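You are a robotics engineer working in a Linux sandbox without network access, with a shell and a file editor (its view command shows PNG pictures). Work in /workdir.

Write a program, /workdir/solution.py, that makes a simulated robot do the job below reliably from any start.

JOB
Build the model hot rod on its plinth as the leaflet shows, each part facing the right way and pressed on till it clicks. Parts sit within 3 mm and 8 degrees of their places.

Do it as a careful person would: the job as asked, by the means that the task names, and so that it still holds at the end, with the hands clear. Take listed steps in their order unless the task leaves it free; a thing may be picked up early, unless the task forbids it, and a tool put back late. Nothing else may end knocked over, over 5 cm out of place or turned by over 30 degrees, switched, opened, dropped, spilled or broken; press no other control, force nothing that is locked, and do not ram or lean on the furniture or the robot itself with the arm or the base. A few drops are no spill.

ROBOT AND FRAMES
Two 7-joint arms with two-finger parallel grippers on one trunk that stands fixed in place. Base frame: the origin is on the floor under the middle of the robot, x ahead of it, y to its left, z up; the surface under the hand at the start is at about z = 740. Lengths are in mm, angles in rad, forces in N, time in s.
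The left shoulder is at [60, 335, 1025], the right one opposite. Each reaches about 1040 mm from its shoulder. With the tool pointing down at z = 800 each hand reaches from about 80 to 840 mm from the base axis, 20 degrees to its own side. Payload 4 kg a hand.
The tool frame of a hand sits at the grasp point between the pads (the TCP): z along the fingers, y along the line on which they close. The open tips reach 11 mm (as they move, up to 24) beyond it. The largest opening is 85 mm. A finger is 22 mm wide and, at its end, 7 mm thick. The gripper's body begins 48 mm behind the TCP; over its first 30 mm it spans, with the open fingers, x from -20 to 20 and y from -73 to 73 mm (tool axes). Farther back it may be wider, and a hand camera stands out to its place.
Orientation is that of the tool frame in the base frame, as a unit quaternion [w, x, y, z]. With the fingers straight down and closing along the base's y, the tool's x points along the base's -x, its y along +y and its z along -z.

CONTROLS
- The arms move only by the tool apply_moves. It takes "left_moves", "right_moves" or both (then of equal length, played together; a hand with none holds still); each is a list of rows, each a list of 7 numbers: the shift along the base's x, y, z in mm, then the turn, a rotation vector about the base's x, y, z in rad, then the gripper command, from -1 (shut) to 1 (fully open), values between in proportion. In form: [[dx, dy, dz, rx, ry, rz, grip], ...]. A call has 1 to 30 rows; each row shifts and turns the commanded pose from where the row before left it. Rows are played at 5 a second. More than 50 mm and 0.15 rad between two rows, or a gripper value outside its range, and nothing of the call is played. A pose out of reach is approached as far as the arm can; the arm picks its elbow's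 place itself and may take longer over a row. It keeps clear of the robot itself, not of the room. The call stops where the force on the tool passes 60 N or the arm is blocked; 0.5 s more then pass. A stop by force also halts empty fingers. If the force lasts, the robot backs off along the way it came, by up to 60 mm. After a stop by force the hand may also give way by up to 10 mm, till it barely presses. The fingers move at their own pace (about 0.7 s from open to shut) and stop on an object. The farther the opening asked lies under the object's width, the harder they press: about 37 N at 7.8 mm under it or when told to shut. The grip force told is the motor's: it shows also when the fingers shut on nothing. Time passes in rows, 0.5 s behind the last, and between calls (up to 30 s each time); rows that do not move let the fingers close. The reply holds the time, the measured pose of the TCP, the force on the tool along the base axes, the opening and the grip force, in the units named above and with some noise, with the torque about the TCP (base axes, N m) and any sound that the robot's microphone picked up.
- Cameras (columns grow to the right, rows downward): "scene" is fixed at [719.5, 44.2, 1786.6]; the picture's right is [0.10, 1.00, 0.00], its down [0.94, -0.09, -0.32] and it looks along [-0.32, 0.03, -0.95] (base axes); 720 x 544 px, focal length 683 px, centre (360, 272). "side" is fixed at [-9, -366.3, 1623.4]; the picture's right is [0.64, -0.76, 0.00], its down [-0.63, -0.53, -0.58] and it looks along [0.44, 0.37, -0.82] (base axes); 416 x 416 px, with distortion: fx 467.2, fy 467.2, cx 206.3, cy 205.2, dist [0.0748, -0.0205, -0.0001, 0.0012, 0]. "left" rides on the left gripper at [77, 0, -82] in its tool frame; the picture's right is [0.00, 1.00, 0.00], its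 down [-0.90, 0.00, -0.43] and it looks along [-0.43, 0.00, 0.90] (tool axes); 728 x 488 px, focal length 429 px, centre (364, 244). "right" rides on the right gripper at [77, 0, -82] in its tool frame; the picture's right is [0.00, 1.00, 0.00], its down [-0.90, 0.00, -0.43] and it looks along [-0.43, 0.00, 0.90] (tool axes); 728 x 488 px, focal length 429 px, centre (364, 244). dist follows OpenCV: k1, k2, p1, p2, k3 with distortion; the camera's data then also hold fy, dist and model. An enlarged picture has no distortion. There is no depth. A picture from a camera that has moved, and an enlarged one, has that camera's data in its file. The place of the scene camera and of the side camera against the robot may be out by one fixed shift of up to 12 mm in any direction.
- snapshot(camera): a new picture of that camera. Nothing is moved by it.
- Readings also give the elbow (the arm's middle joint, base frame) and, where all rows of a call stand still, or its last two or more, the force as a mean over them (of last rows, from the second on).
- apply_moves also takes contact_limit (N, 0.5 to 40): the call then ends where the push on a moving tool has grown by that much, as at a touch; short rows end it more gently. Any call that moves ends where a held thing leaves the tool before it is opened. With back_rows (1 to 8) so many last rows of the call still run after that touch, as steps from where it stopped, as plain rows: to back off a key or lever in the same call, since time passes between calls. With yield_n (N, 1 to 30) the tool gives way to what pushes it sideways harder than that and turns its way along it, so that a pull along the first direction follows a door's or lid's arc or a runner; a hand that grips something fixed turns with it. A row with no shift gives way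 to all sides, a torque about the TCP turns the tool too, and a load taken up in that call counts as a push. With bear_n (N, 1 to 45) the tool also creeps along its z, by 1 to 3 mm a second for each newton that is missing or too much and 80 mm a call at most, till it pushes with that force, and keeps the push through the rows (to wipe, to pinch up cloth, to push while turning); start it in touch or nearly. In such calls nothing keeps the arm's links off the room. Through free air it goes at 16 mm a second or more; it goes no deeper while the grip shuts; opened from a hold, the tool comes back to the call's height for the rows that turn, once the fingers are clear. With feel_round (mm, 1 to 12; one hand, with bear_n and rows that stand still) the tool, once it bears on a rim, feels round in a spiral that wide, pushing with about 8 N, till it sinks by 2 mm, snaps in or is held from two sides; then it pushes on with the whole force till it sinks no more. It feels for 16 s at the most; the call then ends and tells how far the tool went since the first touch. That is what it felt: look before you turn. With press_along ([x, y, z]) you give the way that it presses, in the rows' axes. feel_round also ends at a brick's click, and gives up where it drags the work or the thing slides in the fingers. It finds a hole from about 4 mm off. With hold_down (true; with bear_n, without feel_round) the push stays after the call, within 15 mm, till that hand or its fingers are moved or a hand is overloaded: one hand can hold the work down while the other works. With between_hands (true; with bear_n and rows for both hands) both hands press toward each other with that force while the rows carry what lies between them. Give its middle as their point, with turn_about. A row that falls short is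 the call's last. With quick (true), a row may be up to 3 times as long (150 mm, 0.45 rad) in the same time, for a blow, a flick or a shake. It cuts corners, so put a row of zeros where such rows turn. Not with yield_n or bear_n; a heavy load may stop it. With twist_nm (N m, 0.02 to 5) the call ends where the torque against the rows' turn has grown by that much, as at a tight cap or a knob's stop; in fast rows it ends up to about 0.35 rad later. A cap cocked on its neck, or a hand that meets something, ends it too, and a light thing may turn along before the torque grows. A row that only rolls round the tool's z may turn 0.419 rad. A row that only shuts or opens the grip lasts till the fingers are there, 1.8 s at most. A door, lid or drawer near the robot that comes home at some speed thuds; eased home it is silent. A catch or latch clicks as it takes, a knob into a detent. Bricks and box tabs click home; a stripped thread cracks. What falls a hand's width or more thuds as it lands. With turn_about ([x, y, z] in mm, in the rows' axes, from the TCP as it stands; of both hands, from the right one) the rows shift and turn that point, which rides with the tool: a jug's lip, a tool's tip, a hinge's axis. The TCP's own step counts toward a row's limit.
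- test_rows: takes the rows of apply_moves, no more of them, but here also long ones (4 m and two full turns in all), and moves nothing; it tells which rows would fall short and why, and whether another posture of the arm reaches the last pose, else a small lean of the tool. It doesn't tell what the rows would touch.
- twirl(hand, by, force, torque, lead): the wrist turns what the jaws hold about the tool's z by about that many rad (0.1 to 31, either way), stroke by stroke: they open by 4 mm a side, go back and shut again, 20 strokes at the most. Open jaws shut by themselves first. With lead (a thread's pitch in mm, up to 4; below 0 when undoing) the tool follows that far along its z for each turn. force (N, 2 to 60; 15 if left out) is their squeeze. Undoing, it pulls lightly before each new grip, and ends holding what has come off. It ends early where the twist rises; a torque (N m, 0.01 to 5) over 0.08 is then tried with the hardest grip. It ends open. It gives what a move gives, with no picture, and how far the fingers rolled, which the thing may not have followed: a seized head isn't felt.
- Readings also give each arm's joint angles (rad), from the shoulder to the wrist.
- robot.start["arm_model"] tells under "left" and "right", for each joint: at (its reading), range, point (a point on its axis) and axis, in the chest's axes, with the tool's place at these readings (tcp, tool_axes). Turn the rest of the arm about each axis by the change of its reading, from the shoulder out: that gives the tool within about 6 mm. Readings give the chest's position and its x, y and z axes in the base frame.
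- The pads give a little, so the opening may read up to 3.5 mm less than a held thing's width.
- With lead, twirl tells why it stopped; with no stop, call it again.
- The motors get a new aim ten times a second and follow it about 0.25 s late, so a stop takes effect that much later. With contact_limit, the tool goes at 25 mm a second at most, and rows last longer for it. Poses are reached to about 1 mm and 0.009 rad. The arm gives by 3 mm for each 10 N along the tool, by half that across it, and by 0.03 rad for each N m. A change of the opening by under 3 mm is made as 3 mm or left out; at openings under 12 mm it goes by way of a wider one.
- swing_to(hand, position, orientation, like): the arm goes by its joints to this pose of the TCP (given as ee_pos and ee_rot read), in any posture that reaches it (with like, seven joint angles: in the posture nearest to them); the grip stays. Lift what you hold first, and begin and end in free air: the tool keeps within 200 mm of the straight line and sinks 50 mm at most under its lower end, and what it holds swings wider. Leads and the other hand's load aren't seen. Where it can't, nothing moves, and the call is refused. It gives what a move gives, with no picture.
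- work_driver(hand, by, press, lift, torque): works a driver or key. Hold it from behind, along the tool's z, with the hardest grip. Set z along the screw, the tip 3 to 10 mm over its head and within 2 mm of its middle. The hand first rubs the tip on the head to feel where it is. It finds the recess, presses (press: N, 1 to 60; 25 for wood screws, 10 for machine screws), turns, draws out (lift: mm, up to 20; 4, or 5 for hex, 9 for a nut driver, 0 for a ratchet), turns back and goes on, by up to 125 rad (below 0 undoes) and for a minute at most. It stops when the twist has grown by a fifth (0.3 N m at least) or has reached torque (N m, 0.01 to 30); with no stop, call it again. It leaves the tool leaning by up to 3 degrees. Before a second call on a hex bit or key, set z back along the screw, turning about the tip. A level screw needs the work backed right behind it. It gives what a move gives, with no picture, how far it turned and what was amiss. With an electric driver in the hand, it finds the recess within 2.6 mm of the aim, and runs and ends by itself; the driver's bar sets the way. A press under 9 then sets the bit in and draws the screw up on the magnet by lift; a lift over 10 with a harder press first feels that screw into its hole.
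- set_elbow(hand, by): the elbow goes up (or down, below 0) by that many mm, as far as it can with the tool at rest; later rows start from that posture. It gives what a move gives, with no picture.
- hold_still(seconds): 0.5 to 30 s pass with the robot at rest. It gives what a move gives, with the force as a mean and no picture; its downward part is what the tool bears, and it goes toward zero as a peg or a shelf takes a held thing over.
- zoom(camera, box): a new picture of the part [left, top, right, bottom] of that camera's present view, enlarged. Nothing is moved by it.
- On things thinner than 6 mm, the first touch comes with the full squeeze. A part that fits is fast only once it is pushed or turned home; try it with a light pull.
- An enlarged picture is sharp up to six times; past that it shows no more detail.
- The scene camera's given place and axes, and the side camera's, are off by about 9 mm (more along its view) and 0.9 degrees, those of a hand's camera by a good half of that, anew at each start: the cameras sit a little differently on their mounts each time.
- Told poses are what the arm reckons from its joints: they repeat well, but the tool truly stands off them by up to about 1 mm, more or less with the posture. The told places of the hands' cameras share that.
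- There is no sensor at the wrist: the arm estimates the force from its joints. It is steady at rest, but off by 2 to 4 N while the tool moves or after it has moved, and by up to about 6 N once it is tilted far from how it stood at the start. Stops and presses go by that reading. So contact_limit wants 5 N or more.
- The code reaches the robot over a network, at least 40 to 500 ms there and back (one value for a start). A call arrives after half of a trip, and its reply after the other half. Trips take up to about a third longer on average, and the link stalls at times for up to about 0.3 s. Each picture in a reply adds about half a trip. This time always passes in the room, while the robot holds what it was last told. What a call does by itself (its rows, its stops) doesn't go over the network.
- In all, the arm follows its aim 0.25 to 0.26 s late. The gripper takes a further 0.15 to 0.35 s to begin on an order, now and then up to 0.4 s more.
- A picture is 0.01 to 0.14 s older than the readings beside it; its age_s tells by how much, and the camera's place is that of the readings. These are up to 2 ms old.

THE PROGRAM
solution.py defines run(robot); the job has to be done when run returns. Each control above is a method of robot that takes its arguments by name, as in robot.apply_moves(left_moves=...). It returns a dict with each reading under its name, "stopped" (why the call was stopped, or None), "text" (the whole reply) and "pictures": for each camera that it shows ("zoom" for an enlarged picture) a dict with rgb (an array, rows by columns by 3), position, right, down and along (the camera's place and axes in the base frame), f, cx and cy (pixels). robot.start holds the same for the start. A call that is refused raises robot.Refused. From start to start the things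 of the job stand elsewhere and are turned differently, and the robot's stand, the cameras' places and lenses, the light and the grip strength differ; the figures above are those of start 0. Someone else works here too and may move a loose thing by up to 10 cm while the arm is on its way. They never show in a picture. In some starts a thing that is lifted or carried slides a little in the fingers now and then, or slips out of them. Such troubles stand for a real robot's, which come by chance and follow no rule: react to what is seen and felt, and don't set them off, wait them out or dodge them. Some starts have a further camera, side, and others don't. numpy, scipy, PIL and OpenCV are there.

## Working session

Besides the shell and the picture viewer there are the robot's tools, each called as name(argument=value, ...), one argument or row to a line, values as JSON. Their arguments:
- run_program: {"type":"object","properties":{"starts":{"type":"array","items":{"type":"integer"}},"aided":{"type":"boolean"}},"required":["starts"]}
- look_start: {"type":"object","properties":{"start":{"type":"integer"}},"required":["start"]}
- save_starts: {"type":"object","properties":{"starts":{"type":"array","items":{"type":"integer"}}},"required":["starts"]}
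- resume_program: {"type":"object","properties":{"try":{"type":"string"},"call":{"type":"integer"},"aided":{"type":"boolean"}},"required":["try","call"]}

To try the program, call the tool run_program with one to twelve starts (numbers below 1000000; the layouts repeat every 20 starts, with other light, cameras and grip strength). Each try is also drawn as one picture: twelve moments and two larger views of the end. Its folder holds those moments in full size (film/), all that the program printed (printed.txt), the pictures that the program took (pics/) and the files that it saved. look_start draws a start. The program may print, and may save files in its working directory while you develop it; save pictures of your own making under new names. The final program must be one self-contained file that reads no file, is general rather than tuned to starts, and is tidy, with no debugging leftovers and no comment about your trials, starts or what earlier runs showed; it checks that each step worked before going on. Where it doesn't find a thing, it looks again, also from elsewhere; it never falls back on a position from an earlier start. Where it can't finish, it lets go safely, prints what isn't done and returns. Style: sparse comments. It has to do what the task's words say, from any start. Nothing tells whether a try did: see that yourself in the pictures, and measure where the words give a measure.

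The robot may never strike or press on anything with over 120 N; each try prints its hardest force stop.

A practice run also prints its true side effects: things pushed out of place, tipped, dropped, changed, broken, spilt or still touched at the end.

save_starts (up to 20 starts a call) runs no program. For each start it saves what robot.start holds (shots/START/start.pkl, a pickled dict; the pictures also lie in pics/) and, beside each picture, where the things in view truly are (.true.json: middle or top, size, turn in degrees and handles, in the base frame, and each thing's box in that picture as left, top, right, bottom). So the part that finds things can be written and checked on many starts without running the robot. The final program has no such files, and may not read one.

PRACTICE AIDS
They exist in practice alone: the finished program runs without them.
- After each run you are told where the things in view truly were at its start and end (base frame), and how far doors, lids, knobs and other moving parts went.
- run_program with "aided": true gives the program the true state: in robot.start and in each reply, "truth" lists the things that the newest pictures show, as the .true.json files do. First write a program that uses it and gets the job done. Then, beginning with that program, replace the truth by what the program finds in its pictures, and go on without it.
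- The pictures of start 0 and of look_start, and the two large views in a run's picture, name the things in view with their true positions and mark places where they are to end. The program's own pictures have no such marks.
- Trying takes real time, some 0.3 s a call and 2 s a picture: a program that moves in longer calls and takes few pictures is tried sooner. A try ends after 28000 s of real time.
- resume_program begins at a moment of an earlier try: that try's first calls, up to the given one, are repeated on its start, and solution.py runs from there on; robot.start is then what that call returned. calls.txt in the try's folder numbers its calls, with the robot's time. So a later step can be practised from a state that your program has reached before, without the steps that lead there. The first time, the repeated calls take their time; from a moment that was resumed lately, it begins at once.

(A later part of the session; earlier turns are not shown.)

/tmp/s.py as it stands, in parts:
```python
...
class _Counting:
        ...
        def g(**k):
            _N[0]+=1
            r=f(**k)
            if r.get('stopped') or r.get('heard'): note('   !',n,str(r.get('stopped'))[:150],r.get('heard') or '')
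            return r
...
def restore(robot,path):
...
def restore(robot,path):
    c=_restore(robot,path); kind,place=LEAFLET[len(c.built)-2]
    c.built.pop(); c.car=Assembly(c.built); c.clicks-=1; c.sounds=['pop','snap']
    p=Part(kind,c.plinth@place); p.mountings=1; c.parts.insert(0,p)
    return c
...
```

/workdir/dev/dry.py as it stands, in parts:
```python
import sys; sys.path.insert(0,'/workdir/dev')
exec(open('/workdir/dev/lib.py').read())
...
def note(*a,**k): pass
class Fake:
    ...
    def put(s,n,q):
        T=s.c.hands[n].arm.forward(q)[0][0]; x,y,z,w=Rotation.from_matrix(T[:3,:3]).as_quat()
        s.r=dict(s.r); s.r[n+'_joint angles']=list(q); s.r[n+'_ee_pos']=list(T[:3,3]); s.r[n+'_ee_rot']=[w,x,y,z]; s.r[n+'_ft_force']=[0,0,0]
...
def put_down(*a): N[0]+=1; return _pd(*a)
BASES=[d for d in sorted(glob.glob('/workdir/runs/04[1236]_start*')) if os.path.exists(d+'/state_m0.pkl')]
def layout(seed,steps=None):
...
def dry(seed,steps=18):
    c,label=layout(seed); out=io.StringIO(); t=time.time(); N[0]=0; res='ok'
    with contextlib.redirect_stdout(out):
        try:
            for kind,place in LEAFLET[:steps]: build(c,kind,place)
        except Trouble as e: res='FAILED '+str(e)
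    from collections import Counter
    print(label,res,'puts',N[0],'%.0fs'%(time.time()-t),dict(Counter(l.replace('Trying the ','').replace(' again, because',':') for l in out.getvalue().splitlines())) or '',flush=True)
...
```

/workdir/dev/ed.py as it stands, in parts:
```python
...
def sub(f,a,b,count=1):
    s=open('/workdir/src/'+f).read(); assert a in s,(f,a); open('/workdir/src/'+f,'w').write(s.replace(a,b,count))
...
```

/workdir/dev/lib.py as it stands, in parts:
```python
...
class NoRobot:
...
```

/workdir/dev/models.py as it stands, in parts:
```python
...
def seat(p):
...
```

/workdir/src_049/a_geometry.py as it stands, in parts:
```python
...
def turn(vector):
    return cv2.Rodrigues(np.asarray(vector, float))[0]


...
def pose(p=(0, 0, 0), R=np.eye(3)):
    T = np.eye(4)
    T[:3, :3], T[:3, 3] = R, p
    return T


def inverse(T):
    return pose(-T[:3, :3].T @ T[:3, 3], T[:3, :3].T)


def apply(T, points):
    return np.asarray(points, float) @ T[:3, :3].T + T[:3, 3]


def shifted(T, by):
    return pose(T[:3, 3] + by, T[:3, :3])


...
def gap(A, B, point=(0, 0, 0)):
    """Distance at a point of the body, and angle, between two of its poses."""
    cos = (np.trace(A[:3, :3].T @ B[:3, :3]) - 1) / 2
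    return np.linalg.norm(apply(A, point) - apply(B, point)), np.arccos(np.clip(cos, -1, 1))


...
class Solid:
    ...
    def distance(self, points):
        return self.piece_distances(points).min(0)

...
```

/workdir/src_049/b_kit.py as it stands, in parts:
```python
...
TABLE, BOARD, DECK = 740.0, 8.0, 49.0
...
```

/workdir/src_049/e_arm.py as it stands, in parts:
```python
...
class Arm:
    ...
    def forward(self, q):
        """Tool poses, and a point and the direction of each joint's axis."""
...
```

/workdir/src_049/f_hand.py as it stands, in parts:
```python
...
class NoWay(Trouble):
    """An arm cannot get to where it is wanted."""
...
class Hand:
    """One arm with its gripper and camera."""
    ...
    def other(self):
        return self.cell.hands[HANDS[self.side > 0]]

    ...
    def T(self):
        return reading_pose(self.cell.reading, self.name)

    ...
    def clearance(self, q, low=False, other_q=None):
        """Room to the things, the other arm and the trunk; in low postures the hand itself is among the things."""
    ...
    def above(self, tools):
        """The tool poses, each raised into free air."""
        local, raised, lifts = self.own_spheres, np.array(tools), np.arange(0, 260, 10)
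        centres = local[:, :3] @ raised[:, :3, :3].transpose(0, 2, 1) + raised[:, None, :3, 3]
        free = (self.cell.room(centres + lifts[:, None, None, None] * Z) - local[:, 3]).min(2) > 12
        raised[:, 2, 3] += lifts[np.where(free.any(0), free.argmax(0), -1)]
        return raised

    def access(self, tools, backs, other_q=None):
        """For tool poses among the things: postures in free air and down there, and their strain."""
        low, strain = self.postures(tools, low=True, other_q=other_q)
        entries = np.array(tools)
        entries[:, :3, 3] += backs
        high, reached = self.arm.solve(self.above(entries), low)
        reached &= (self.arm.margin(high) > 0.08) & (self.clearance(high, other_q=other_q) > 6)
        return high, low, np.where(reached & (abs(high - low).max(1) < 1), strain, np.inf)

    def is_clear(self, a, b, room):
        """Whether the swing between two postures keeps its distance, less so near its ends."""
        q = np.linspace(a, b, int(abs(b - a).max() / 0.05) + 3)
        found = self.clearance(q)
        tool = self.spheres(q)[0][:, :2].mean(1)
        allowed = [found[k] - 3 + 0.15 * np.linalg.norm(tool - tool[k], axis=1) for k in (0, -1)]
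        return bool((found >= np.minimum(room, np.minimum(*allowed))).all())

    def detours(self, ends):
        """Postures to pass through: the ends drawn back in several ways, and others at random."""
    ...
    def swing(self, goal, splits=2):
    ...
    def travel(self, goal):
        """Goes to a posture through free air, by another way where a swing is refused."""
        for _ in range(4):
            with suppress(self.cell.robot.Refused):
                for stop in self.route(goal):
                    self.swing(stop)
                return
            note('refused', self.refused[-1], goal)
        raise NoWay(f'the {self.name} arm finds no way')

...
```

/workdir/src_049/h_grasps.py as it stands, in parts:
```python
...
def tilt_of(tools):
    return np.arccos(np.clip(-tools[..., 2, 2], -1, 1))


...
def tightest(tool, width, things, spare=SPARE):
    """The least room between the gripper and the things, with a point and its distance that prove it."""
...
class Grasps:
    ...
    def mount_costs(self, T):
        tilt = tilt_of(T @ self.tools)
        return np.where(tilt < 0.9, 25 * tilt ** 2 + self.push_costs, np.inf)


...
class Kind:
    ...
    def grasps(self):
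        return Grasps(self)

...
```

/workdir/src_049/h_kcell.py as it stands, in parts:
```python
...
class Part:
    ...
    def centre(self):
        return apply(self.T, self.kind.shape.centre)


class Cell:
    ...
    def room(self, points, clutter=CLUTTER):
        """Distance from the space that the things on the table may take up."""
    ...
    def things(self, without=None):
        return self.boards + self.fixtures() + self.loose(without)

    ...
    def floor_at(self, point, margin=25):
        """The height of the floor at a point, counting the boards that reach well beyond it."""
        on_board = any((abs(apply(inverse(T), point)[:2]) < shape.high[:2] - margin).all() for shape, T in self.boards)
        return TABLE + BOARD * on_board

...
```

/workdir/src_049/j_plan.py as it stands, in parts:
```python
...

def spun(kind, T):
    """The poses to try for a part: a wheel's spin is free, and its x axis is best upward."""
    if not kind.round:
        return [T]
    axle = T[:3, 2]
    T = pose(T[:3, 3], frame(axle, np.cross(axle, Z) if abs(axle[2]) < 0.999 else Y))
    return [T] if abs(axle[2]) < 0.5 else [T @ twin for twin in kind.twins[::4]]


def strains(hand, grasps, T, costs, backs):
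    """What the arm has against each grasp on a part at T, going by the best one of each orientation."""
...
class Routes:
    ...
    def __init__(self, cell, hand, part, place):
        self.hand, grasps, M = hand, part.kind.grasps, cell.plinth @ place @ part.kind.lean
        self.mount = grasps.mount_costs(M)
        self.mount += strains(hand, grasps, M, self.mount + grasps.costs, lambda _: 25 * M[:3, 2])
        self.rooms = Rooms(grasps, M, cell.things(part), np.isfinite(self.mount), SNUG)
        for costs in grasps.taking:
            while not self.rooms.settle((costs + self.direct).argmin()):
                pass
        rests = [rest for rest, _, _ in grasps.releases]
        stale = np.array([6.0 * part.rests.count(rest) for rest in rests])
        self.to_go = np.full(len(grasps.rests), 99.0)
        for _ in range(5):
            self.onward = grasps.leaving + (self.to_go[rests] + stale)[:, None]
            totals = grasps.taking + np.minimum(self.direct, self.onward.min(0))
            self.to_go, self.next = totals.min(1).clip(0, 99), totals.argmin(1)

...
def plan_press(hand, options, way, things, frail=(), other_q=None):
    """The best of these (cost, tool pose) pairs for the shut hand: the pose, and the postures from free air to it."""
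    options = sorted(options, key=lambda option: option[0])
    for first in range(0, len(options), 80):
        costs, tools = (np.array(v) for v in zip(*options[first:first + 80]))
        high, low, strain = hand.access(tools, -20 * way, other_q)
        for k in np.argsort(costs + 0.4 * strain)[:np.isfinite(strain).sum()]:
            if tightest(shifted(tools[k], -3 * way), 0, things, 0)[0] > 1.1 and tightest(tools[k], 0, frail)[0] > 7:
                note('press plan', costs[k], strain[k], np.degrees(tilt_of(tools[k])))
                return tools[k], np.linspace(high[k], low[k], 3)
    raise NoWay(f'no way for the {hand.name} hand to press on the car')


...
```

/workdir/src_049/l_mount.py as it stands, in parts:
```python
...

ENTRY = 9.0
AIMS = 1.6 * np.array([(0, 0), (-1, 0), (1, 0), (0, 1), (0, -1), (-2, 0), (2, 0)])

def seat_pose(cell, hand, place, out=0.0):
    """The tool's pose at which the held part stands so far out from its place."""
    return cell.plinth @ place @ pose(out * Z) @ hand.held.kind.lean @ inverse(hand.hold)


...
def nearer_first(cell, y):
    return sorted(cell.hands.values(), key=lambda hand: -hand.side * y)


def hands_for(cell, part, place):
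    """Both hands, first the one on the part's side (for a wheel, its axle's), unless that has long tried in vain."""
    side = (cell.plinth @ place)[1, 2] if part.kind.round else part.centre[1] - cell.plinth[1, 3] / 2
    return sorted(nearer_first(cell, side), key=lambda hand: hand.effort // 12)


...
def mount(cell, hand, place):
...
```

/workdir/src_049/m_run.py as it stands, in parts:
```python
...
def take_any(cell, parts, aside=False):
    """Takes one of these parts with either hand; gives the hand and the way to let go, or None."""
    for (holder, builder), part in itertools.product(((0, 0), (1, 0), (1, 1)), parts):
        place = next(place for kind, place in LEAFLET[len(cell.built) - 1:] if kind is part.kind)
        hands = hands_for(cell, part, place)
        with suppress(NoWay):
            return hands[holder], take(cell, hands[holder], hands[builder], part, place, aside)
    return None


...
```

```bash
sleep 500; cat /tmp/d0.txt /tmp/d1.txt | grep -v "s $" | cut -c1-330; cat /tmp/d0.txt /tmp/d1.txt | wc -l
```

```text
13 046_start428 at [596.  65.] yaw -152 ok puts 22 192s {'blower: the place of the blower is out of reach.': 1}
22 046_start414 at [378.  75.] yaw -108 ok puts 8 177s {'narrow wheel: no clear way for the left arm.': 1}
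32 046_start417 at [451.  -6.] yaw 26 ok puts 11 117s {'steering column: the place of the steering column is out of reach.': 1}
33 046_start417 at [587. -23.] yaw 25 ok puts 12 112s {'tank: the place of the tank is out of reach.': 3}
34 041_start309 at [556. 131.] yaw -6 ok puts 15 116s {'seat: the place of the seat is out of reach.': 1, 'roll bar: the place of the roll bar is out of reach.': 3}
38 042_start406 at [517. 143.] yaw 79 ok puts 12 125s {'tank: the place of the tank is out of reach.': 3}
42 041_start312 at [574.  86.] yaw -22 ok puts 15 124s {'roll bar: the place of the roll bar is out of reach.': 3}
45 046_start418 at [550. 114.] yaw 10 ok puts 13 128s {'tank: the place of the tank is out of reach.': 3}
54 042_start401 at [375.  56.] yaw 7 ok puts 12 171s {'headlamp bar: the place of the headlamp bar is out of reach.': 2}
59 042_start403 at [356. 153.] yaw -122 ok puts 8 96s {'narrow wheel: no clear way for the left arm.': 1}
59
```

```bash
cd /workdir && cat > /tmp/e.py <<'EOF'
import sys; sys.path.insert(0,'/workdir/dev')
from ed import *
sub('j_plan.py','''        self.mount += strains(hand, grasps, M, self.mount + grasps.costs, lambda _: 25 * M[:3, 2])
''','''        ways = (part.kind.depth + ENTRY) * (cell.plinth @ place)[:3, 2] + np.arange(0, 260, 10)[:, None] * Z
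        free = cell.room(apply(M, part.kind.shape.centre) + ways) > part.kind.shape.radius + 14
        self.mount += strains(hand, grasps, M, self.mount + grasps.costs, lambda _: ways[free.argmax()])
''')
sub('j_plan.py','''def spun(kind, T):''','''ENTRY = 9.0  # mm from its peg's tip at which a part is lined up


def spun(kind, T):''')
sub('l_mount.py','''ENTRY = 9.0
''','')
EOF
python3 /tmp/e.py; cat > /tmp/d3.py <<'EOF'
__name__='x'; exec(open('/workdir/dev/dry.py').read())
_r=Hand.route
def route(h,goal,room=25):
    try: return _r(h,goal,room)
    except NoWay:
        import traceback
        ends=np.array([h.q,goal]); vias=h.detours(ends); ok=vias[h.clearance(vias)>room]
        print([f.name for f in traceback.extract_stack()][-5:],h.name,h.held is not None,'clear',h.clearance(ends),'vias',len(ok),'from',sum(h.is_clear(ends[0],v,room) for v in ok),'to',sum(h.is_clear(ends[1],v,room) for v in ok),'with 12',sum(h.is_clear(ends[1],v,12) for v in ok),h.arm.forward(ends)[0][:,:3,3].round(),ends,h.other.T[:3,3],file=sys.stderr); raise
Hand.route=route
for s in map(int,sys.argv[1:]): dry(s,4)
EOF
export OMP_NUM_THREADS=1; (for s in 3 13 38 42; do python3 dev/dry.py $s $((s+1)) 18; done > /tmp/d4.txt 2>&1 &) ; python3 /tmp/d3.py 22 59 2>&1 | cut -c1-300; sleep 400; cat /tmp/d4.txt
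```

```text
['advance', 'mount', 'hold_down', 'travel', 'route'] left False clear [141.8   31.63] vias 27 from 25 to 1 with 12 1 [[ 300.  450. 1030.]
 [ 355.   78.  875.]] [[ 0.01 -0.09  0.44  1.99  0.04  1.23 -0.37]
 [ 1.05  0.62 -0.34  2.11  1.14  1.13 -0.36]] [468.   137.79 865.98]
22 046_start414 at [378.  75.] yaw -108 ok puts 1 17s {'narrow wheel: no clear way for the left arm.': 1}
['advance', 'mount', 'hold_down', 'travel', 'route'] left False clear [132.13  23.8 ] vias 31 from 29 to 0 with 12 0 [[ 300.  450. 1030.]
 [ 345.  163.  881.]] [[-0.42 -0.07  0.04  1.98  0.    1.23  2.03]
 [ 1.27  0.6   0.19  2.03  0.65  1.07 -1.01]] [461.37 190.97 864.6 ]
59 042_start403 at [356. 153.] yaw -122 ok puts 2 20s {'narrow wheel: no clear way for the left arm.': 1}
3 041_start312 at [503. -62.] yaw 108 ok puts 10 127s 
13 046_start428 at [596.  65.] yaw -152 ok puts 22 158s {'blower: the place of the blower is out of reach.': 1}
38 042_start406 at [517. 143.] yaw 79 ok puts 12 102s {'tank: the place of the tank is out of reach.': 3}
```

```bash
cd /workdir && cat > /tmp/d2.py <<'EOF'
__name__='x'; exec(open('/workdir/dev/dry.py').read())
_bo=bring_over
def bring_over(c,h,place):
    try: return _bo(c,h,place)
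    except NoWay as e:
        kind=h.held.kind; seat=seat_pose(c,h,place); back=(kind.depth+ENTRY)*(c.plinth@place)[:3,2]; g=kind.grasps; M=c.plinth@place@kind.lean
        k=np.argmin([sum(gap(M@t,seat)) for t in g.tools]); fam=np.flatnonzero(g.family==g.family[k]); cost=(g.mount_costs(M)+g.costs)[fam]; rep=fam[cost.argmin()]
        ways=back+np.arange(0,260,10)[:,None]*Z; w=ways[(c.room(apply(M,kind.shape.centre)+ways)>kind.shape.radius+14).argmax()]
        print(e,'planned',h.held.routes.mount[k],'rep gap',gap(M@g.tools[rep],seat),'way',w,'lift',h.above([shifted(seat,back)])[0,2,3]-seat[2,3],file=sys.stderr)
        for name,T,b in (('seat',seat,back),('seat w',seat,w),('rep',M@g.tools[rep],w)):
            hi,lo,s=h.access(T[None],b); print(name,s,hi,lo,file=sys.stderr)
        part=h.held; h.held=None
        for name,T,b in (('seat w',seat,w),('rep',M@g.tools[rep],w)):
            hi,lo,s=h.access(T[None],b); print('empty',name,s,hi,lo,file=sys.stderr)
        print(h.arm.limits,file=sys.stderr)
        raise SystemExit
for s in map(int,sys.argv[1:]):
    try: dry(s)
    except SystemExit: pass
EOF
export OMP_NUM_THREADS=1; python3 /tmp/d2.py 13 > /tmp/a.txt 2>&1 & python3 /tmp/d2.py 38 2>&1 | cut -c1-300; wait; cat /tmp/a.txt /tmp/d4.txt
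```

```text
the place of the tank is out of reach planned 4.246004390789204 rep gap (np.float64(7.564378706235952), np.float64(1.012715628354177e-05)) way [ 0.  0. 94.] lift 94.0
seat [inf] [[ 0.84  1.29 -0.34  0.05  0.27  1.71  0.52]] [[ 0.78  1.25 -0.36  0.45  0.28  1.35  0.46]]
seat w [inf] [[ 0.84  1.29 -0.34  0.05  0.27  1.71  0.52]] [[ 0.78  1.25 -0.36  0.45  0.28  1.35  0.46]]
rep [4.7] [[ 0.81  1.22 -0.36  0.22  0.28  1.6   0.49]] [[ 0.77  1.24 -0.36  0.5   0.29  1.32  0.45]]
empty seat w [inf] [[ 0.84  1.29 -0.34  0.05  0.27  1.71  0.52]] [[ 0.78  1.25 -0.36  0.45  0.28  1.35  0.46]]
empty rep [4.7] [[ 0.81  1.22 -0.36  0.22  0.28  1.6   0.49]] [[ 0.77  1.24 -0.36  0.5   0.29  1.32  0.45]]
[3.05 2.2  3.05 2.53 3.05 2.04 3.05]
the place of the blower is out of reach planned 6.477676072845824 rep gap (np.float64(12.993032318454095), np.float64(3.459923846408912e-05)) way [ 0.  0. 74.] lift 74.0
seat [inf] [[ 0.26  1.31 -0.21  0.05 -0.1   2.02  2.28]] [[ 0.23  1.26 -0.21  0.38 -0.08  1.78  2.33]]
seat w [inf] [[ 0.26  1.31 -0.21  0.05 -0.1   2.02  2.28]] [[ 0.23  1.26 -0.21  0.38 -0.08  1.78  2.33]]
rep [inf] [[ 0.25  1.28 -0.22  0.1  -0.09  2.02  2.28]] [[ 0.22  1.26 -0.21  0.43 -0.08  1.74  2.34]]
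empty seat w [inf] [[ 0.26  1.31 -0.21  0.05 -0.1   2.02  2.28]] [[ 0.23  1.26 -0.21  0.38 -0.08  1.78  2.33]]
empty rep [inf] [[ 0.24  1.26 -0.21  0.2  -0.09  1.97  2.29]] [[ 0.22  1.26 -0.21  0.43 -0.08  1.74  2.34]]
[3.05 2.2  3.05 2.53 3.05 2.04 3.05]
3 041_start312 at [503. -62.] yaw 108 ok puts 10 127s 
13 046_start428 at [596.  65.] yaw -152 ok puts 22 158s {'blower: the place of the blower is out of reach.': 1}
38 042_start406 at [517. 143.] yaw 79 ok puts 12 102s {'tank: the place of the tank is out of reach.': 3}
42 041_start312 at [574.  86.] yaw -22 ok puts 15 119s {'roll bar: the place of the roll bar is out of reach.': 3}
```

```bash
cd /workdir && cat > /tmp/e.py <<'EOF'
import sys; sys.path.insert(0,'/workdir/dev')
from ed import *
sub('j_plan.py','''    options = sorted(options, key=lambda option: option[0])
    for first in range(0, len(options), 80):
        costs, tools = (np.array(v) for v in zip(*options[first:first + 80]))
        high, low, strain = hand.access(tools, -20 * way, other_q)
        for k in np.argsort(costs + 0.4 * strain)[:np.isfinite(strain).sum()]:
            if tightest(shifted(tools[k], -3 * way), 0, things, 0)[0] > 1.1 and tightest(tools[k], 0, frail)[0] > 7:
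                note('press plan', costs[k], strain[k], np.degrees(tilt_of(tools[k])))
                return tools[k], np.linspace(high[k], low[k], 3)
''','''    options, cut_off = sorted(options, key=lambda option: option[0]), []
    for first in range(0, len(options), 80):
        costs, tools = (np.array(v) for v in zip(*options[first:first + 80]))
        high, low, strain = hand.access(tools, -20 * way, other_q)
        for k in np.argsort(costs + 0.4 * strain)[:np.isfinite(strain).sum()]:
            if any(abs(high[k] - posture).max() < 0.5 for posture in cut_off):
                continue
            if tightest(shifted(tools[k], -3 * way), 0, things, 0)[0] > 1.1 and tightest(tools[k], 0, frail)[0] > 7:
                note('press plan', costs[k], strain[k], np.degrees(tilt_of(tools[k])), len(cut_off))
                with suppress(NoWay):
                    hand.route(high[k])
                    return tools[k], np.linspace(high[k], low[k], 3)
                cut_off.append(high[k])
''')
sub('j_plan.py','''        rests = [rest for rest, _, _ in grasps.releases]
''','''        if not np.isfinite(self.direct).any():
            raise NoWay(f'the {hand.name} hand cannot put the {part.kind.name} on')
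        rests = [rest for rest, _, _ in grasps.releases]
''')
sub('m_run.py','((0, 0), (1, 0), (1, 1))','((0, 0), (1, 0), (1, 1), (0, 1))')
sub('f_hand.py','''        return high, low, np.where(reached & (abs(high - low).max(1) < 1), strain, np.inf)''','''        return high, low, np.where(reached & (abs(high - low).max(1) < 1), np.maximum(strain, self.strain(high)), np.inf)''')
EOF
python3 /tmp/e.py; sed -n 1,223p src/h_grasps.py | grep -n "class Rooms" -A42
```

```text
129:class Rooms:
130-    """Upper bounds on the room that each grasp has at one pose of the part, made exact on demand."""
131-
132-    def __init__(self, grasps, T, things, wanted, spare=SPARE):
133-        self.grasps, self.tools, self.things, self.spare = grasps, T @ grasps.tools, things, spare
134-        self.bounds = np.where(wanted, ROOMY, 0)
135-        self.exact = ~wanted
136-
137-    def settle(self, k):
138-        """Works out grasp k, and what follows for the others; tells whether that was known already."""
139-        if self.exact[k]:
140-            return True
141-        room, point, apart = tightest(self.tools[k], self.grasps.widths[k], self.things, self.spare)
142-        for width, j in self.grasps.by_width:
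143-            j = j[(self.bounds[j] > max(apart, 1.2)) & ~self.exact[j]]
144-            if len(j):
145-                local = np.einsum('nji,nj->ni', self.tools[j, :3, :3], point - self.tools[j, :3, 3])
146-                solid = swept_hand(round(width), self.spare)[0]
147-                self.bounds[j] = np.minimum(self.bounds[j], solid.distance(local).clip(0) + apart)
148-        self.bounds[k], self.exact[k] = room, True
149-        return False
150-
151-
152-class Kind:
153-    """A kind of part: it is best pressed on over its crown, and twins are the turns that leave it as it is.
154-
155-    It goes on leaning about its y axis where that keeps the gripper off the parts behind it."""
156-
157-    def __init__(self, name, side, model, pinch_axes, crown, twins=(0,), depth=5.0, lean=0.0):
158-        self.name, self.side, self.pinch_axes, self.crown, self.depth = name, side, pinch_axes, crown, depth
159-        self.shape, self.lean = Shape(*model), pose(R=turn(lean * Y))
160-        self.twins = [pose(R=turn(a * Z)) for a in twins]
161-        self.round = len(twins) > 2
162-
163-    @cached_property
164-    def faces(self):
165-        return resting_faces(self.shape)
166-
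167-    @cached_property
168-    def templates(self):
169-        return Templates(self.shape)
170-
171-    @cached_property
```

```bash
cd /workdir && cat > /tmp/e.py <<'EOF'
import sys; sys.path.insert(0,'/workdir/dev')
from ed import *
sub('f_hand.py','''        return high, low, np.where(reached & (abs(high - low).max(1) < 1), np.maximum(strain, self.strain(high)), np.inf)''','''        strain = np.maximum(strain, self.strain(high))
        return high, low, np.where(reached & (abs(high - low).max(1) < 1), strain, np.inf)''')
EOF
python3 /tmp/e.py; export OMP_NUM_THREADS=1; (for s in 13 22 32 33 34; do python3 dev/dry.py $s $((s+1)) 18; done > /tmp/d4.txt 2>&1 &) ; for s in 38 42 45 54 59; do python3 dev/dry.py $s $((s+1)) 18; done > /tmp/d5.txt 2>&1; sleep 60; cat /tmp/d4.txt /tmp/d5.txt
```

```text
Still running in the background as job /tmp/bash_jobs.1000/efb901a2365f (pid 17785).
```

```bash
sleep 45; cat /tmp/d4.txt /tmp/d5.txt
```

```text
13 046_start428 at [596.  65.] yaw -152 ok puts 9 108s 
22 046_start414 at [378.  75.] yaw -108 ok puts 7 103s 
32 046_start417 at [451.  -6.] yaw 26 ok puts 11 106s 
33 046_start417 at [587. -23.] yaw 25 ok puts 9 103s 
34 041_start309 at [556. 131.] yaw -6 ok puts 11 103s 
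38 042_start406 at [517. 143.] yaw 79 ok puts 9 117s 
42 041_start312 at [574.  86.] yaw -22 ok puts 12 104s 
45 046_start418 at [550. 114.] yaw 10 ok puts 10 106s 
54 042_start401 at [375.  56.] yaw 7 ok puts 10 103s 
59 042_start403 at [356. 153.] yaw -122 ok puts 7 98s 
```

```bash
cd /workdir && cat > /tmp/d6.py <<'EOF'
__name__='x'; exec(open('/workdir/dev/dry.py').read())
def layout(seed):
    d=BASES[seed]; c=restore(NoRobot(),d+'/state_m0.pkl'); c.robot=Fake(c); c.mishaps=(Trouble,)
    for h in c.hands.values(): c.robot.put(h.name,h.q)
    c.reading=c.robot.r; return c,os.path.basename(d)
for s in range(len(BASES)): dry(s,4)
EOF
export OMP_NUM_THREADS=1 OPENBLAS_NUM_THREADS=1; python3 dev/dry.py 66 82 18 > /tmp/d0.txt 2>&1 & (python3 /tmp/d6.py > /tmp/d6.txt 2>&1; python3 dev/dry.py 82 94 18 > /tmp/d1.txt 2>&1); wait; echo done
```

```text
Still running in the background as job /tmp/bash_jobs.1000/92c7d9111960 (pid 17842).
```

```bash
cat /tmp/d6.txt | cut -c1-200 | awk '{printf "%s; ", $0}' | sed 's/04._start//g'; grep -B12 -A6 "place of the narrow wheel is out" /workdir/runs/046_start415/log.txt | cut -c1-170
```

```text
309 ok puts 0 9s ; 310 ok puts 0 7s ; 312 ok puts 0 7s ; 313 ok puts 0 10s ; 314 ok puts 1 10s ; 315 ok puts 1 12s ; 316 ok puts 0 6s ; 400 ok puts 4 13s {'narrow wheel: the place of the narrow wheel is out of reach.': 3}; 401 ok puts 0 8s ; 402 ok puts 1 11s ; 403 ok puts 4 23s {'wide wheel: no way for the right hand to press on the car.': 3}; 404 ok puts 0 8s ; 405 ok puts 1 12s ; 406 ok puts 0 8s ; 407 ok puts 0 5s ; 408 ok puts 1 9s ; 409 ok puts 0 7s ; 410 ok puts 0 8s ; 411 ok puts 1 14s ; 412 ok puts 0 8s ; 413 ok puts 0 7s ; 414 ok puts 1 11s ; 415 ok puts 1 10s ; 416 ok puts 0 7s ; 417 ok puts 1 12s ; 418 ok puts 1 9s ; 428 ok puts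 1 11s ; 431 ok puts 0 10s ; 117 t204 r248 v22 found roll bar [ 535.1 -125.2  748.4][-0.  0. 93.]
117 t204 r248 v22 found wide wheel [305.7 -58.  771.5][  1. -90.  -8.]
117 t204 r248 v22 found wide wheel [ 276.8 -146.2  771.4][122.   1. 122.]
117 t204 r248 v22 found seat [ 422.4 -225.5  759.1][77. 56. 56.]
117 t204 r248 v22 found seat [ 505.1 -224.7  758.3][ 83. -42. -41.]
117 t204 r248 v22 found windscreen [531.8 -63.2 748. ][  0.   0. -86.]
117 t204 r248 v22 found steering column [ 556.5 -232.7  754.6][83. -1. -1.]
117 t204 r248 v22 == checkpoint m0
118 t239 r258 v22 plan narrow wheel left 11.88 up [ 1. -0.  0.] tilt 7.45 w 39.90 room 12.00 None
125 t248 r265 v24 examine narrow wheel 1.07 (0.78 0.10) (422 422 422 422 374)
125 t248 r266 v24 plan narrow wheel left 11.68 up [1. 0. 0.] tilt 7.46 w 39.90 room 12.00 None
130 t257 r268 v24 grip 39.20 39.90 36.10 [ 0.1  1.9 -1.1]
132 t259 r270 v24 TROUBLE the place of the narrow wheel is out of reach 
135 t263 r273 v24 carry 2 [-114.  198.  126.] [  0. 450. 156.]
139 t268 r277 v25 hold [0.46 0.92 0.92 0.93 0.93] 1 [0.06 0.91 0.09] [-0.01  0.03 -0.04]
141 t272 r280 v25    ! apply_moves stopped in row 9 (left hand): the force on the tool changed by as much as was asked; the commanded pose now lies on the row's line, as 
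142 t276 r280 v25 fed 2.05 [ 0.61 -0.9   2.05] [-0.6  2.   4.2]
145 t280 r283 v25 plan narrow wheel left 8.08 up [1. 0. 0.] tilt 0.00 w 39.90 room 12.00 None
152 t288 r291 v27 examine narrow wheel 1.08 (0.82 0.10) (422 422 420 370 367)
```

```bash
cd /workdir && cat > /tmp/d7.py <<'EOF'
__name__='x'; exec(open('/workdir/dev/dry.py').read())
def layout(name):
    d=[b for b in BASES if b.endswith(name)][0]; c=restore(NoRobot(),d+'/state_m0.pkl'); c.robot=Fake(c); c.mishaps=(Trouble,)
    for h in c.hands.values(): c.robot.put(h.name,h.q)
    c.reading=c.robot.r; return c,os.path.basename(d)
def E(*a): print(*a,file=sys.stderr)
_bo=bring_over
def bring_over(c,h,place):
    E('bring',h.name,h.held.kind.name,(c.plinth@place)[:3,3],'tool z',seat_pose(c,h,place)[:3,2],'x',seat_pose(c,h,place)[:3,0])
    try: return _bo(c,h,place)
    except NoWay as e:
        kind=h.held.kind; seat=seat_pose(c,h,place); back=(kind.depth+ENTRY)*(c.plinth@place)[:3,2]; g=kind.grasps; M=c.plinth@place@kind.lean
        k=np.argmin([sum(gap(M@t,seat)) for t in g.tools]); fam=np.flatnonzero(g.family==g.family[k]); cost=(g.mount_costs(M)+g.costs)[fam]; rep=fam[cost.argmin()]
        ways=back+np.arange(0,260,10)[:,None]*Z; w=ways[(c.room(apply(M,kind.shape.centre)+ways)>kind.shape.radius+14).argmax()]
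        E(e,'planned',h.held.routes.mount[k],'rep gap',gap(M@g.tools[rep],seat),'way',w,'lift',h.above([shifted(seat,back)])[0,2,3]-seat[2,3])
        for name,T,b in (('seat',seat,back),('rep',M@g.tools[rep],w)):
            hi,lo,s=h.access(T[None],b); E(name,s,hi,lo,h.clearance(lo,True),h.clearance(hi))
        raise
_pp2=plan_press
def plan_press(h,options,way,things,frail=(),other_q=None):
    try: return _pp2(h,options,way,things,frail,other_q)
    except NoWay:
        tools=np.array([T for _,T in options]); hi,lo,s=h.access(tools,-20*way,other_q); ok=np.isfinite(s)
        free=[tightest(shifted(T,-3*way),0,things,0)[0]>1.1 and tightest(T,0,frail)[0]>7 for T in tools[ok]]
        E('press',h.name,len(options),ok.sum(),sum(free),hi[ok][free][:6],h.clearance(hi[ok][free])[:6] if sum(free) else '',h.other.T[:3,3],h.other.q); raise
for n in sys.argv[1:]: dry(n,4)
EOF
OMP_NUM_THREADS=1 python3 /tmp/d7.py 400 403 2>&1 | sed 's/np.float64//g' | cut -c1-260
```

```text
bring right narrow wheel [556.   158.82 777.84] tool z [-0. -0. -1.] x [ 1. -0. -0.]
the place of the narrow wheel is out of reach planned 6.000340904279498 rep gap ((11.1648347259492), (9.614448144340498e-06)) way [17.7  -0.03 80.  ] lift 69.99917191868019
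seat [inf] [[ 0.74  1.33 -0.14  0.09  0.14  1.72 -0.75]] [[ 0.73  1.25 -0.15  0.51  0.15  1.39 -0.81]] [215.45] [12.46]
rep [7.61] [[ 0.74  1.25 -0.16  0.26  0.15  1.63 -0.78]] [[ 0.73  1.23 -0.16  0.58  0.15  1.34 -0.82]] [219.52] [15.69]
bring right narrow wheel [556.   158.82 777.84] tool z [-0. -0. -1.] x [ 1. -0. -0.]
the place of the narrow wheel is out of reach planned 6.096813125262139 rep gap ((11.1648347259492), (9.614448144340498e-06)) way [17.7  -0.03 80.  ] lift 69.99917191868019
seat [inf] [[ 0.74  1.33 -0.14  0.09  0.14  1.72 -0.75]] [[ 0.73  1.25 -0.15  0.51  0.15  1.39 -0.81]] [215.45] [12.46]
rep [7.61] [[ 0.74  1.25 -0.16  0.26  0.15  1.63 -0.78]] [[ 0.73  1.23 -0.16  0.58  0.15  1.34 -0.82]] [219.52] [15.69]
bring right narrow wheel [556.   158.82 777.84] tool z [-0. -0. -1.] x [ 1. -0. -0.]
the place of the narrow wheel is out of reach planned 6.096813125262139 rep gap ((11.1648347259492), (9.614448144340498e-06)) way [17.7  -0.03 80.  ] lift 69.99917191868019
seat [inf] [[ 0.74  1.33 -0.14  0.09  0.14  1.72 -0.75]] [[ 0.73  1.25 -0.15  0.51  0.15  1.39 -0.81]] [215.45] [12.46]
rep [7.61] [[ 0.74  1.25 -0.16  0.26  0.15  1.63 -0.78]] [[ 0.73  1.23 -0.16  0.58  0.15  1.34 -0.82]] [219.52] [15.69]
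bring left narrow wheel [556.   158.82 777.84] tool z [-0.13  0.   -0.99] x [ 0.99 -0.   -0.13]
bring left narrow wheel [484.   158.97 777.84] tool z [-0. -0. -1.] x [-1.  0.  0.]
bring right wide wheel [552.68  -5.17 782.84] tool z [-0.13  0.   -0.99] x [ 0.99 -0.   -0.13]
bring left wide wheel [486.68  -5.04 782.84] tool z [-0. -0. -1.] x [-1.  0.  0.]
042_start400 ok puts 4 28s {'narrow wheel: the place of the narrow wheel is out of reach.': 3}
bring left narrow wheel [633.23  46.32 777.84] tool z [-0.  0. -1.] x [ 1.    0.03 -0.  ]
bring right narrow wheel [561.26  44.23 777.84] tool z [ 0.13  0.   -0.99] x [-0.99 -0.03 -0.13]
bring left wide wheel [ 634.98 -117.7   782.84] tool z [ 0.26  0.01 -0.97] x [0.97 0.03 0.26]
press right 463 8 8 [[ 1.04  0.76  0.23  1.79  1.47  0.44 -2.23]
 [ 0.78  0.76 -0.15  1.82  1.65  0.66  0.86]
 [ 1.02  0.75  0.22  1.83  1.55  0.44 -2.29]
 [ 0.78  0.74 -0.11  1.86  1.69  0.63  0.82]
 [ 0.95  0.73  0.15  1.86  1.64  0.47 -2.35]
 [ 0.78  0.72 -0.08  1.89  1.74  0.6   0.78]] [ 9.65 14.98 14.98 14.98 14.98 14.98] [ 671.   -116.63  871.94] [ 0.66  1.15 -0.17  0.52  0.35  1.3  -0.81]
bring left wide wheel [ 634.98 -117.7   782.84] tool z [ 0.26  0.01 -0.97] x [0.97 0.03 0.26]
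press right 463 8 8 [[ 1.04  0.76  0.23  1.79  1.47  0.44 -2.23]
 [ 0.78  0.76 -0.15  1.82  1.65  0.66  0.86]
 [ 1.02  0.75  0.22  1.83  1.55  0.44 -2.29]
 [ 0.78  0.74 -0.11  1.86  1.69  0.63  0.82]
 [ 0.95  0.73  0.15  1.86  1.64  0.47 -2.35]
 [ 0.78  0.72 -0.08  1.89  1.74  0.6   0.78]] [ 9.62 14.98 14.98 14.98 14.98 14.98] [ 671.   -116.64  871.94] [ 0.66  1.15 -0.17  0.52  0.35  1.3  -0.81]
bring left wide wheel [ 634.98 -117.7   782.84] tool z [ 0.26  0.01 -0.97] x [0.97 0.03 0.26]
press right 463 8 8 [[ 1.04  0.76  0.23  1.79  1.47  0.44 -2.23]
 [ 0.78  0.76 -0.15  1.82  1.65  0.66  0.86]
 [ 1.02  0.75  0.22  1.83  1.55  0.44 -2.29]
 [ 0.78  0.74 -0.11  1.86  1.69  0.63  0.82]
 [ 0.95  0.73  0.15  1.86  1.64  0.47 -2.35]
 [ 0.78  0.72 -0.08  1.89  1.74  0.6   0.78]] [ 9.62 14.98 14.98 14.98 14.98 14.98] [ 671.   -116.64  871.94] [ 0.66  1.15 -0.17  0.52  0.35  1.3  -0.81]
bring right wide wheel [ 634.98 -117.7   782.84] tool z [-0. -0. -1.] x [ 1.    0.03 -0.  ]
bring right wide wheel [ 569.01 -119.61  782.84] tool z [-0.  0. -1.] x [-1.   -0.03  0.  ]
042_start403 ok puts 4 41s {'wide wheel: no way for the right hand to press on the car.': 3}
```

```bash
cd /workdir && cat > /tmp/e.py <<'EOF'
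import sys; sys.path.insert(0,'/workdir/dev')
from ed import *
sub('l_mount.py','''    side = (cell.plinth @ place)[1, 2] if part.kind.round else part.centre[1] - cell.plinth[1, 3] / 2
    return sorted(nearer_first(cell, side), key=lambda hand: hand.effort // 12)
''','''    point = apply(cell.plinth @ place, 200 * Z) if part.kind.round else part.centre
    return sorted(nearer_first(cell, point[1] - cell.plinth[1, 3] / 2), key=lambda hand: hand.effort // 12)
''')
EOF
python3 /tmp/e.py; export OMP_NUM_THREADS=1; timeout 570 python3 /tmp/d6.py 2>&1 | cut -c1-200 | awk '{printf "%s; ", $0}' | sed 's/04._start//g'; cat /tmp/d0.txt /tmp/d1.txt | grep -v "s $" | cut -c1-260; cat /tmp/d0.txt /tmp/d1.txt | wc -l
```

```text
309 ok puts 0 14s ; 310 ok puts 0 12s ; 312 ok puts 0 14s ; 313 ok puts 0 13s ; 314 ok puts 1 17s ; 315 ok puts 1 22s ; 316 ok puts 0 14s ; 400 ok puts 0 14s ; 401 ok puts 0 11s ; 402 ok puts 1 17s ; 403 ok puts 0 15s ; 404 ok puts 0 13s ; 405 ok puts 1 17s ; 406 ok puts 0 12s ; 407 ok puts 0 13s ; 408 ok puts 1 22s ; 409 ok puts 0 14s ; 410 ok puts 0 12s ; 411 ok puts 0 13s ; 412 ok puts 0 13s ; 413 ok puts 0 14s ; 414 ok puts 1 19s ; 415 ok puts 1 20s ; 416 ok puts 0 15s ; 417 ok puts 1 21s ; 418 ok puts 1 22s ; 428 ok puts 1 19s ; 431 ok puts 0 12s ; 68 042_start406 at [527.  68.] yaw 125 ok puts 9 106s {'narrow wheel: the right hand did not get through: out of reach.': 1}
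73 042_start406 at [606. -31.] yaw -83 ok puts 13 209s {'narrow wheel: no way for the left hand to press on the car.': 3}
13
```

```bash
cd /workdir; cat /tmp/d0.txt /tmp/d1.txt | grep -v "s $" | cut -c1-260; cat /tmp/d0.txt /tmp/d1.txt | wc -l; cat /tmp/d0.txt /tmp/d1.txt | sed 's/.*puts \([0-9]*\).*/\1/' | awk '{s+=$1} END {print s/NR}'; export OMP_NUM_THREADS=1 OPENBLAS_NUM_THREADS=1; python3 dev/dry.py 100 180 4 > /tmp/d0.txt 2>&1 & python3 dev/dry.py 180 260 4 > /tmp/d1.txt 2>&1; wait
```

```text
68 042_start406 at [527.  68.] yaw 125 ok puts 9 106s {'narrow wheel: the right hand did not get through: out of reach.': 1}
73 042_start406 at [606. -31.] yaw -83 ok puts 13 209s {'narrow wheel: no way for the left hand to press on the car.': 3}
78 043_start413 at [487. 120.] yaw 149 ok puts 11 108s {'narrow wheel: the right hand did not get through: out of reach.': 1}
28
9.32143
Still running in the background as job /tmp/bash_jobs.1000/e90ec2c226b3 (pid 18307).
```

```bash
cat /tmp/d0.txt /tmp/d1.txt | grep -v "s $" | cut -c1-260; cat /tmp/d0.txt /tmp/d1.txt | wc -l; cat /tmp/d0.txt /tmp/d1.txt | sed 's/.*puts \([0-9]*\).*/\1/' | sort -n | uniq -c
```

```text
129 043_start408 at [584. 134.] yaw -96 ok puts 3 23s {'wide wheel: no way for the right hand to press on the car.': 3}
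153 043_start412 at [383. 125.] yaw 16 ok puts 6 25s {'narrow wheel: the place of the narrow wheel is out of reach.': 3}
176 041_start314 at [519. -37.] yaw -48 ok puts 2 13s {'narrow wheel: the right hand did not get through: out of reach.': 1}
185 042_start403 at [361. -10.] yaw -115 ok puts 2 11s {'narrow wheel: no clear way for the left arm.': 1}
216 046_start431 at [445.  61.] yaw 83 FAILED the narrow wheel could not be put on puts 29 28s {'narrow wheel: no clear way for the right arm.': 30}
160
    101 0
     51 1
      5 2
      1 3
      1 6
      1 29
```

```bash
cd /workdir && cat > /tmp/d3.py <<'EOF'
__name__='x'; exec(open('/workdir/dev/dry.py').read())
_r=Hand.route; n=[0]
def route(h,goal,room=25):
    try: return _r(h,goal,room)
    except NoWay:
        import traceback
        n[0]+=1
        if n[0]>4: raise
        ends=np.array([h.q,goal]); vias=h.detours(ends); ok=vias[h.clearance(vias)>room]
        print([f.name for f in traceback.extract_stack()][-5:],h.name,h.held is not None,'clear',h.clearance(ends),'vias',len(ok),'from',sum(h.is_clear(ends[0],v,room) for v in ok),'to',sum(h.is_clear(ends[1],v,room) for v in ok),'with 12',sum(h.is_clear(ends[1],v,12) for v in ok),h.arm.forward(ends)[0][:,:3,3].round().tolist(),ends.round(2).tolist(),h.other.T[:3,3],file=sys.stderr); raise
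Hand.route=route
for s in map(int,sys.argv[1:]): n[0]=0; dry(s,4)
EOF
export OMP_NUM_THREADS=1; python3 /tmp/d3.py 216 185 2>&1 | cut -c1-400;  sed -i 's/^for n in sys.argv.*/for n in sys.argv[1:]: dry(int(n),4)/; s/^def layout(name)/def layout_(name)/' /tmp/d7.py; python3 /tmp/d7.py 153 2>&1 | cut -c1-220 | sed 's/np.float64//g' | head -12
```

```text
['advance', 'mount', 'bring_over', 'travel', 'route'] right True clear [16.85 12.6 ] vias 29 from 0 to 16 with 12 18 [[263.0, 361.0, 868.0], [506.0, -35.0, 864.0]] [[1.38, 1.25, -0.13, 0.3, 0.39, 1.59, 1.59], [0.2, 0.95, -0.65, 1.16, 0.34, 1.36, -0.9]] [ 300.  450. 1030.]
['recover', 'put_down', 'put_down', 'travel', 'route'] right True clear [16.85 12.71] vias 38 from 0 to 17 with 12 29 [[263.0, 361.0, 868.0], [503.0, -264.0, 864.0]] [[1.38, 1.25, -0.13, 0.3, 0.39, 1.59, 1.59], [0.32, 0.52, 0.01, 1.86, 0.38, 0.74, 1.5]] [ 300.  450. 1030.]
['recover', 'put_down', 'put_down', 'travel', 'route'] right True clear [16.85 12.71] vias 38 from 0 to 17 with 12 29 [[263.0, 361.0, 868.0], [503.0, -264.0, 864.0]] [[1.38, 1.25, -0.13, 0.3, 0.39, 1.59, 1.59], [0.32, 0.52, 0.01, 1.86, 0.38, 0.74, 1.5]] [ 300.  450. 1030.]
['recover', 'put_down', 'put_down', 'travel', 'route'] right True clear [16.85 12.71] vias 38 from 0 to 17 with 12 29 [[263.0, 361.0, 868.0], [503.0, -264.0, 864.0]] [[1.38, 1.25, -0.13, 0.3, 0.39, 1.59, 1.59], [0.32, 0.52, 0.01, 1.86, 0.38, 0.74, 1.5]] [ 300.  450. 1030.]
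216 046_start431 at [445.  61.] yaw 83 FAILED the narrow wheel could not be put on puts 29 28s {'narrow wheel: no clear way for the right arm.': 30}
['advance', 'mount', 'hold_down', 'travel', 'route'] left False clear [141.78  23.81] vias 42 from 39 to 0 with 12 5 [[300.0, 450.0, 1030.0], [381.0, 80.0, 875.0]] [[-0.44, -0.07, 0.03, 1.98, 0.0, 1.23, -0.32], [1.45, 0.57, 0.29, 2.19, 1.1, 0.74, 1.4]] [460.17  41.18 864.6 ]
185 042_start403 at [361. -10.] yaw -115 ok puts 2 13s {'narrow wheel: no clear way for the left arm.': 1}
bring left narrow wheel [288.81 135.45 777.89] tool z [ 0.04 -0.13 -0.99] x [-0.27  0.95 -0.13]
the place of the narrow wheel is out of reach planned 5.40712438605196 rep gap ((11.165000941771677), (1.2333661505100117e-05)) way [-4.84 17.03 80.  ] lift 70.0
seat [inf] [[-0.44  0.5  -1.28  2.38  0.76  0.62  3.03]] [[-0.02  0.6  -0.81  2.44  1.18  0.37  2.63]] [123.28] [12.6]
rep [5.53] [[-0.45  0.59 -1.39  2.35  0.85  0.73  2.89]] [[-0.14  0.78 -1.08  2.42  1.36  0.62  2.42]] [131.72] [17.02]
bring left narrow wheel [288.81 135.45 777.89] tool z [ 0.04 -0.13 -0.99] x [-0.27  0.95 -0.13]
the place of the narrow wheel is out of reach planned 5.423394708801709 rep gap ((11.164995121774023), (1.0303977878153302e-05)) way [-4.84 17.03 80.  ] lift 70.0
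seat [inf] [[-0.44  0.5  -1.28  2.38  0.76  0.62  3.03]] [[-0.02  0.6  -0.81  2.44  1.18  0.37  2.63]] [123.28] [12.6]
rep [5.5] [[-0.45  0.59 -1.39  2.35  0.85  0.73  2.89]] [[-0.14  0.78 -1.08  2.42  1.36  0.62  2.42]] [131.72] [17.02]
bring left narrow wheel [288.81 135.45 777.89] tool z [ 0.04 -0.13 -0.99] x [-0.27  0.95 -0.13]
the place of the narrow wheel is out of reach planned 5.412201996319014 rep gap ((11.165046040916845), (9.813226426060356e-06)) way [-4.84 17.03 80.  ] lift 70.0
seat [inf] [[-0.44  0.5  -1.28  2.38  0.76  0.62  3.03]] [[-0.02  0.6  -0.81  2.44  1.18  0.37  2.63]] [123.28] [12.6]
rep [5.49] [[-0.45  0.59 -1.39  2.35  0.85  0.73  2.89]] [[-0.14  0.78 -1.08  2.42  1.36  0.62  2.42]] [131.72] [17.02]
```

```bash
cd /workdir && cat > /tmp/e.py <<'EOF'
import sys; sys.path.insert(0,'/workdir/dev')
from ed import *
sub('f_hand.py','''        """Goes to a posture through free air, by another way where a swing is refused."""
        for _ in range(4):
            with suppress(self.cell.robot.Refused):
                for stop in self.route(goal):
                    self.swing(stop)
                return
''','''        """Goes to a posture through free air: by a narrow way if need be, by another where a swing is refused."""
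        for _ in range(4):
            try:
                stops = self.route(goal)
            except NoWay:
                stops = self.route(goal, room=10)
            with suppress(self.cell.robot.Refused):
                for stop in stops:
                    self.swing(stop)
                return
''')
EOF
python3 /tmp/e.py; export OMP_NUM_THREADS=1; python3 /tmp/d3.py 216 185 2>&1 | cut -c1-200
```

```text
['advance', 'mount', 'bring_over', 'travel', 'route'] right True clear [16.85 12.6 ] vias 29 from 0 to 16 with 12 18 [[263.0, 361.0, 868.0], [506.0, -35.0, 864.0]] [[1.38, 1.25, -0.13, 0.3, 0.39, 1.59
216 046_start431 at [445.  61.] yaw 83 ok puts 0 10s 
['advance', 'mount', 'hold_down', 'travel', 'route'] left False clear [141.78  23.81] vias 42 from 39 to 0 with 12 5 [[300.0, 450.0, 1030.0], [381.0, 80.0, 875.0]] [[-0.44, -0.07, 0.03, 1.98, 0.0, 1.2
185 042_start403 at [361. -10.] yaw -115 ok puts 1 12s 
```

```bash
cd /workdir && cat > dev/dry2.py <<'EOF'
__name__='x'; exec(open('/workdir/dev/dry.py').read())
_layout=layout
def layout(seed):
    c,label=_layout(seed); rng=np.random.default_rng(seed+1)
    for p in c.parts:
        if rng.random()>0.4: continue
        for _ in range(200):
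            xy=c.plinth[:2,3]+(rng.uniform(-190,170),rng.uniform(-520,520)); r=p.kind.shape.radius
            floor=c.floor_at(np.r_[xy,TABLE],r); R=p.kind.grasps.rests
            T=pose((*xy,floor),turn(rng.uniform(0,6.3)*Z))@R[rng.integers(len(R))]
            pts=apply(T,p.kind.shape.spots)+1.5*Z
            if min(s.distance(apply(inverse(U),pts)).min() for s,U in c.things(p))>0.8 and np.hypot(*(xy-c.plinth[:2,3]))>170: p.T=T; break
    return c,label
_mr=make_room
def make_room(c,p): print('make room',p.kind.name,(p.centre-c.plinth[:3,3]).round(-1)); return _mr(c,p)
def search_for(c,p):
    if getattr(p,'was',None) is not None: p.T=p.was; return True
    p.given_up=True; return False
_adv=advance
def advance(c,k,pl):
    for p in c.parts:
        if p.T is not None: p.was=p.T
    return _adv(c,k,pl)
for seed in range(int(sys.argv[1]),int(sys.argv[2])): dry(seed,18)
EOF
export OMP_NUM_THREADS=1 OPENBLAS_NUM_THREADS=1; python3 dev/dry2.py 300 322 > /tmp/d0.txt 2>&1 & python3 dev/dry2.py 322 344 > /tmp/d1.txt 2>&1; wait
```

```text
Still running in the background as job /tmp/bash_jobs.1000/fa003c9cd9aa (pid 18483).
```

```bash
sleep 570; cat /tmp/d0.txt /tmp/d1.txt | cut -c1-330
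```

```text
300 041_start310 at [452. -23.] yaw 22 ok puts 11 112s 
301 042_start404 at [591. 132.] yaw -55 ok puts 13 85s 
302 046_start414 at [497. -38.] yaw 179 ok puts 10 107s 
303 042_start404 at [561. -18.] yaw -30 ok puts 13 86s 
304 046_start414 at [453.  68.] yaw 144 ok puts 10 77s 
305 043_start413 at [495. -66.] yaw -20 ok puts 11 100s 
306 043_start413 at [571. 155.] yaw 169 ok puts 12 110s 
307 046_start431 at [523. 136.] yaw 63 ok puts 9 96s 
308 043_start410 at [572.  38.] yaw 17 ok puts 17 121s 
322 041_start312 at [425. -21.] yaw -9 ok puts 11 113s 
323 042_start400 at [544. -55.] yaw 171 ok puts 10 94s 
324 042_start406 at [498.  -9.] yaw 37 ok puts 8 102s 
325 042_start406 at [517. -37.] yaw 54 ok puts 8 97s 
326 041_start316 at [577. 143.] yaw 10 ok puts 8 112s 
327 042_start403 at [504. -50.] yaw -99 ok puts 9 89s 
328 043_start411 at [472. 137.] yaw 52 ok puts 13 127s 
329 043_start411 at [404. 157.] yaw -84 ok puts 10 95s 
330 043_start407 at [565. -17.] yaw 152 ok puts 11 120s 
```

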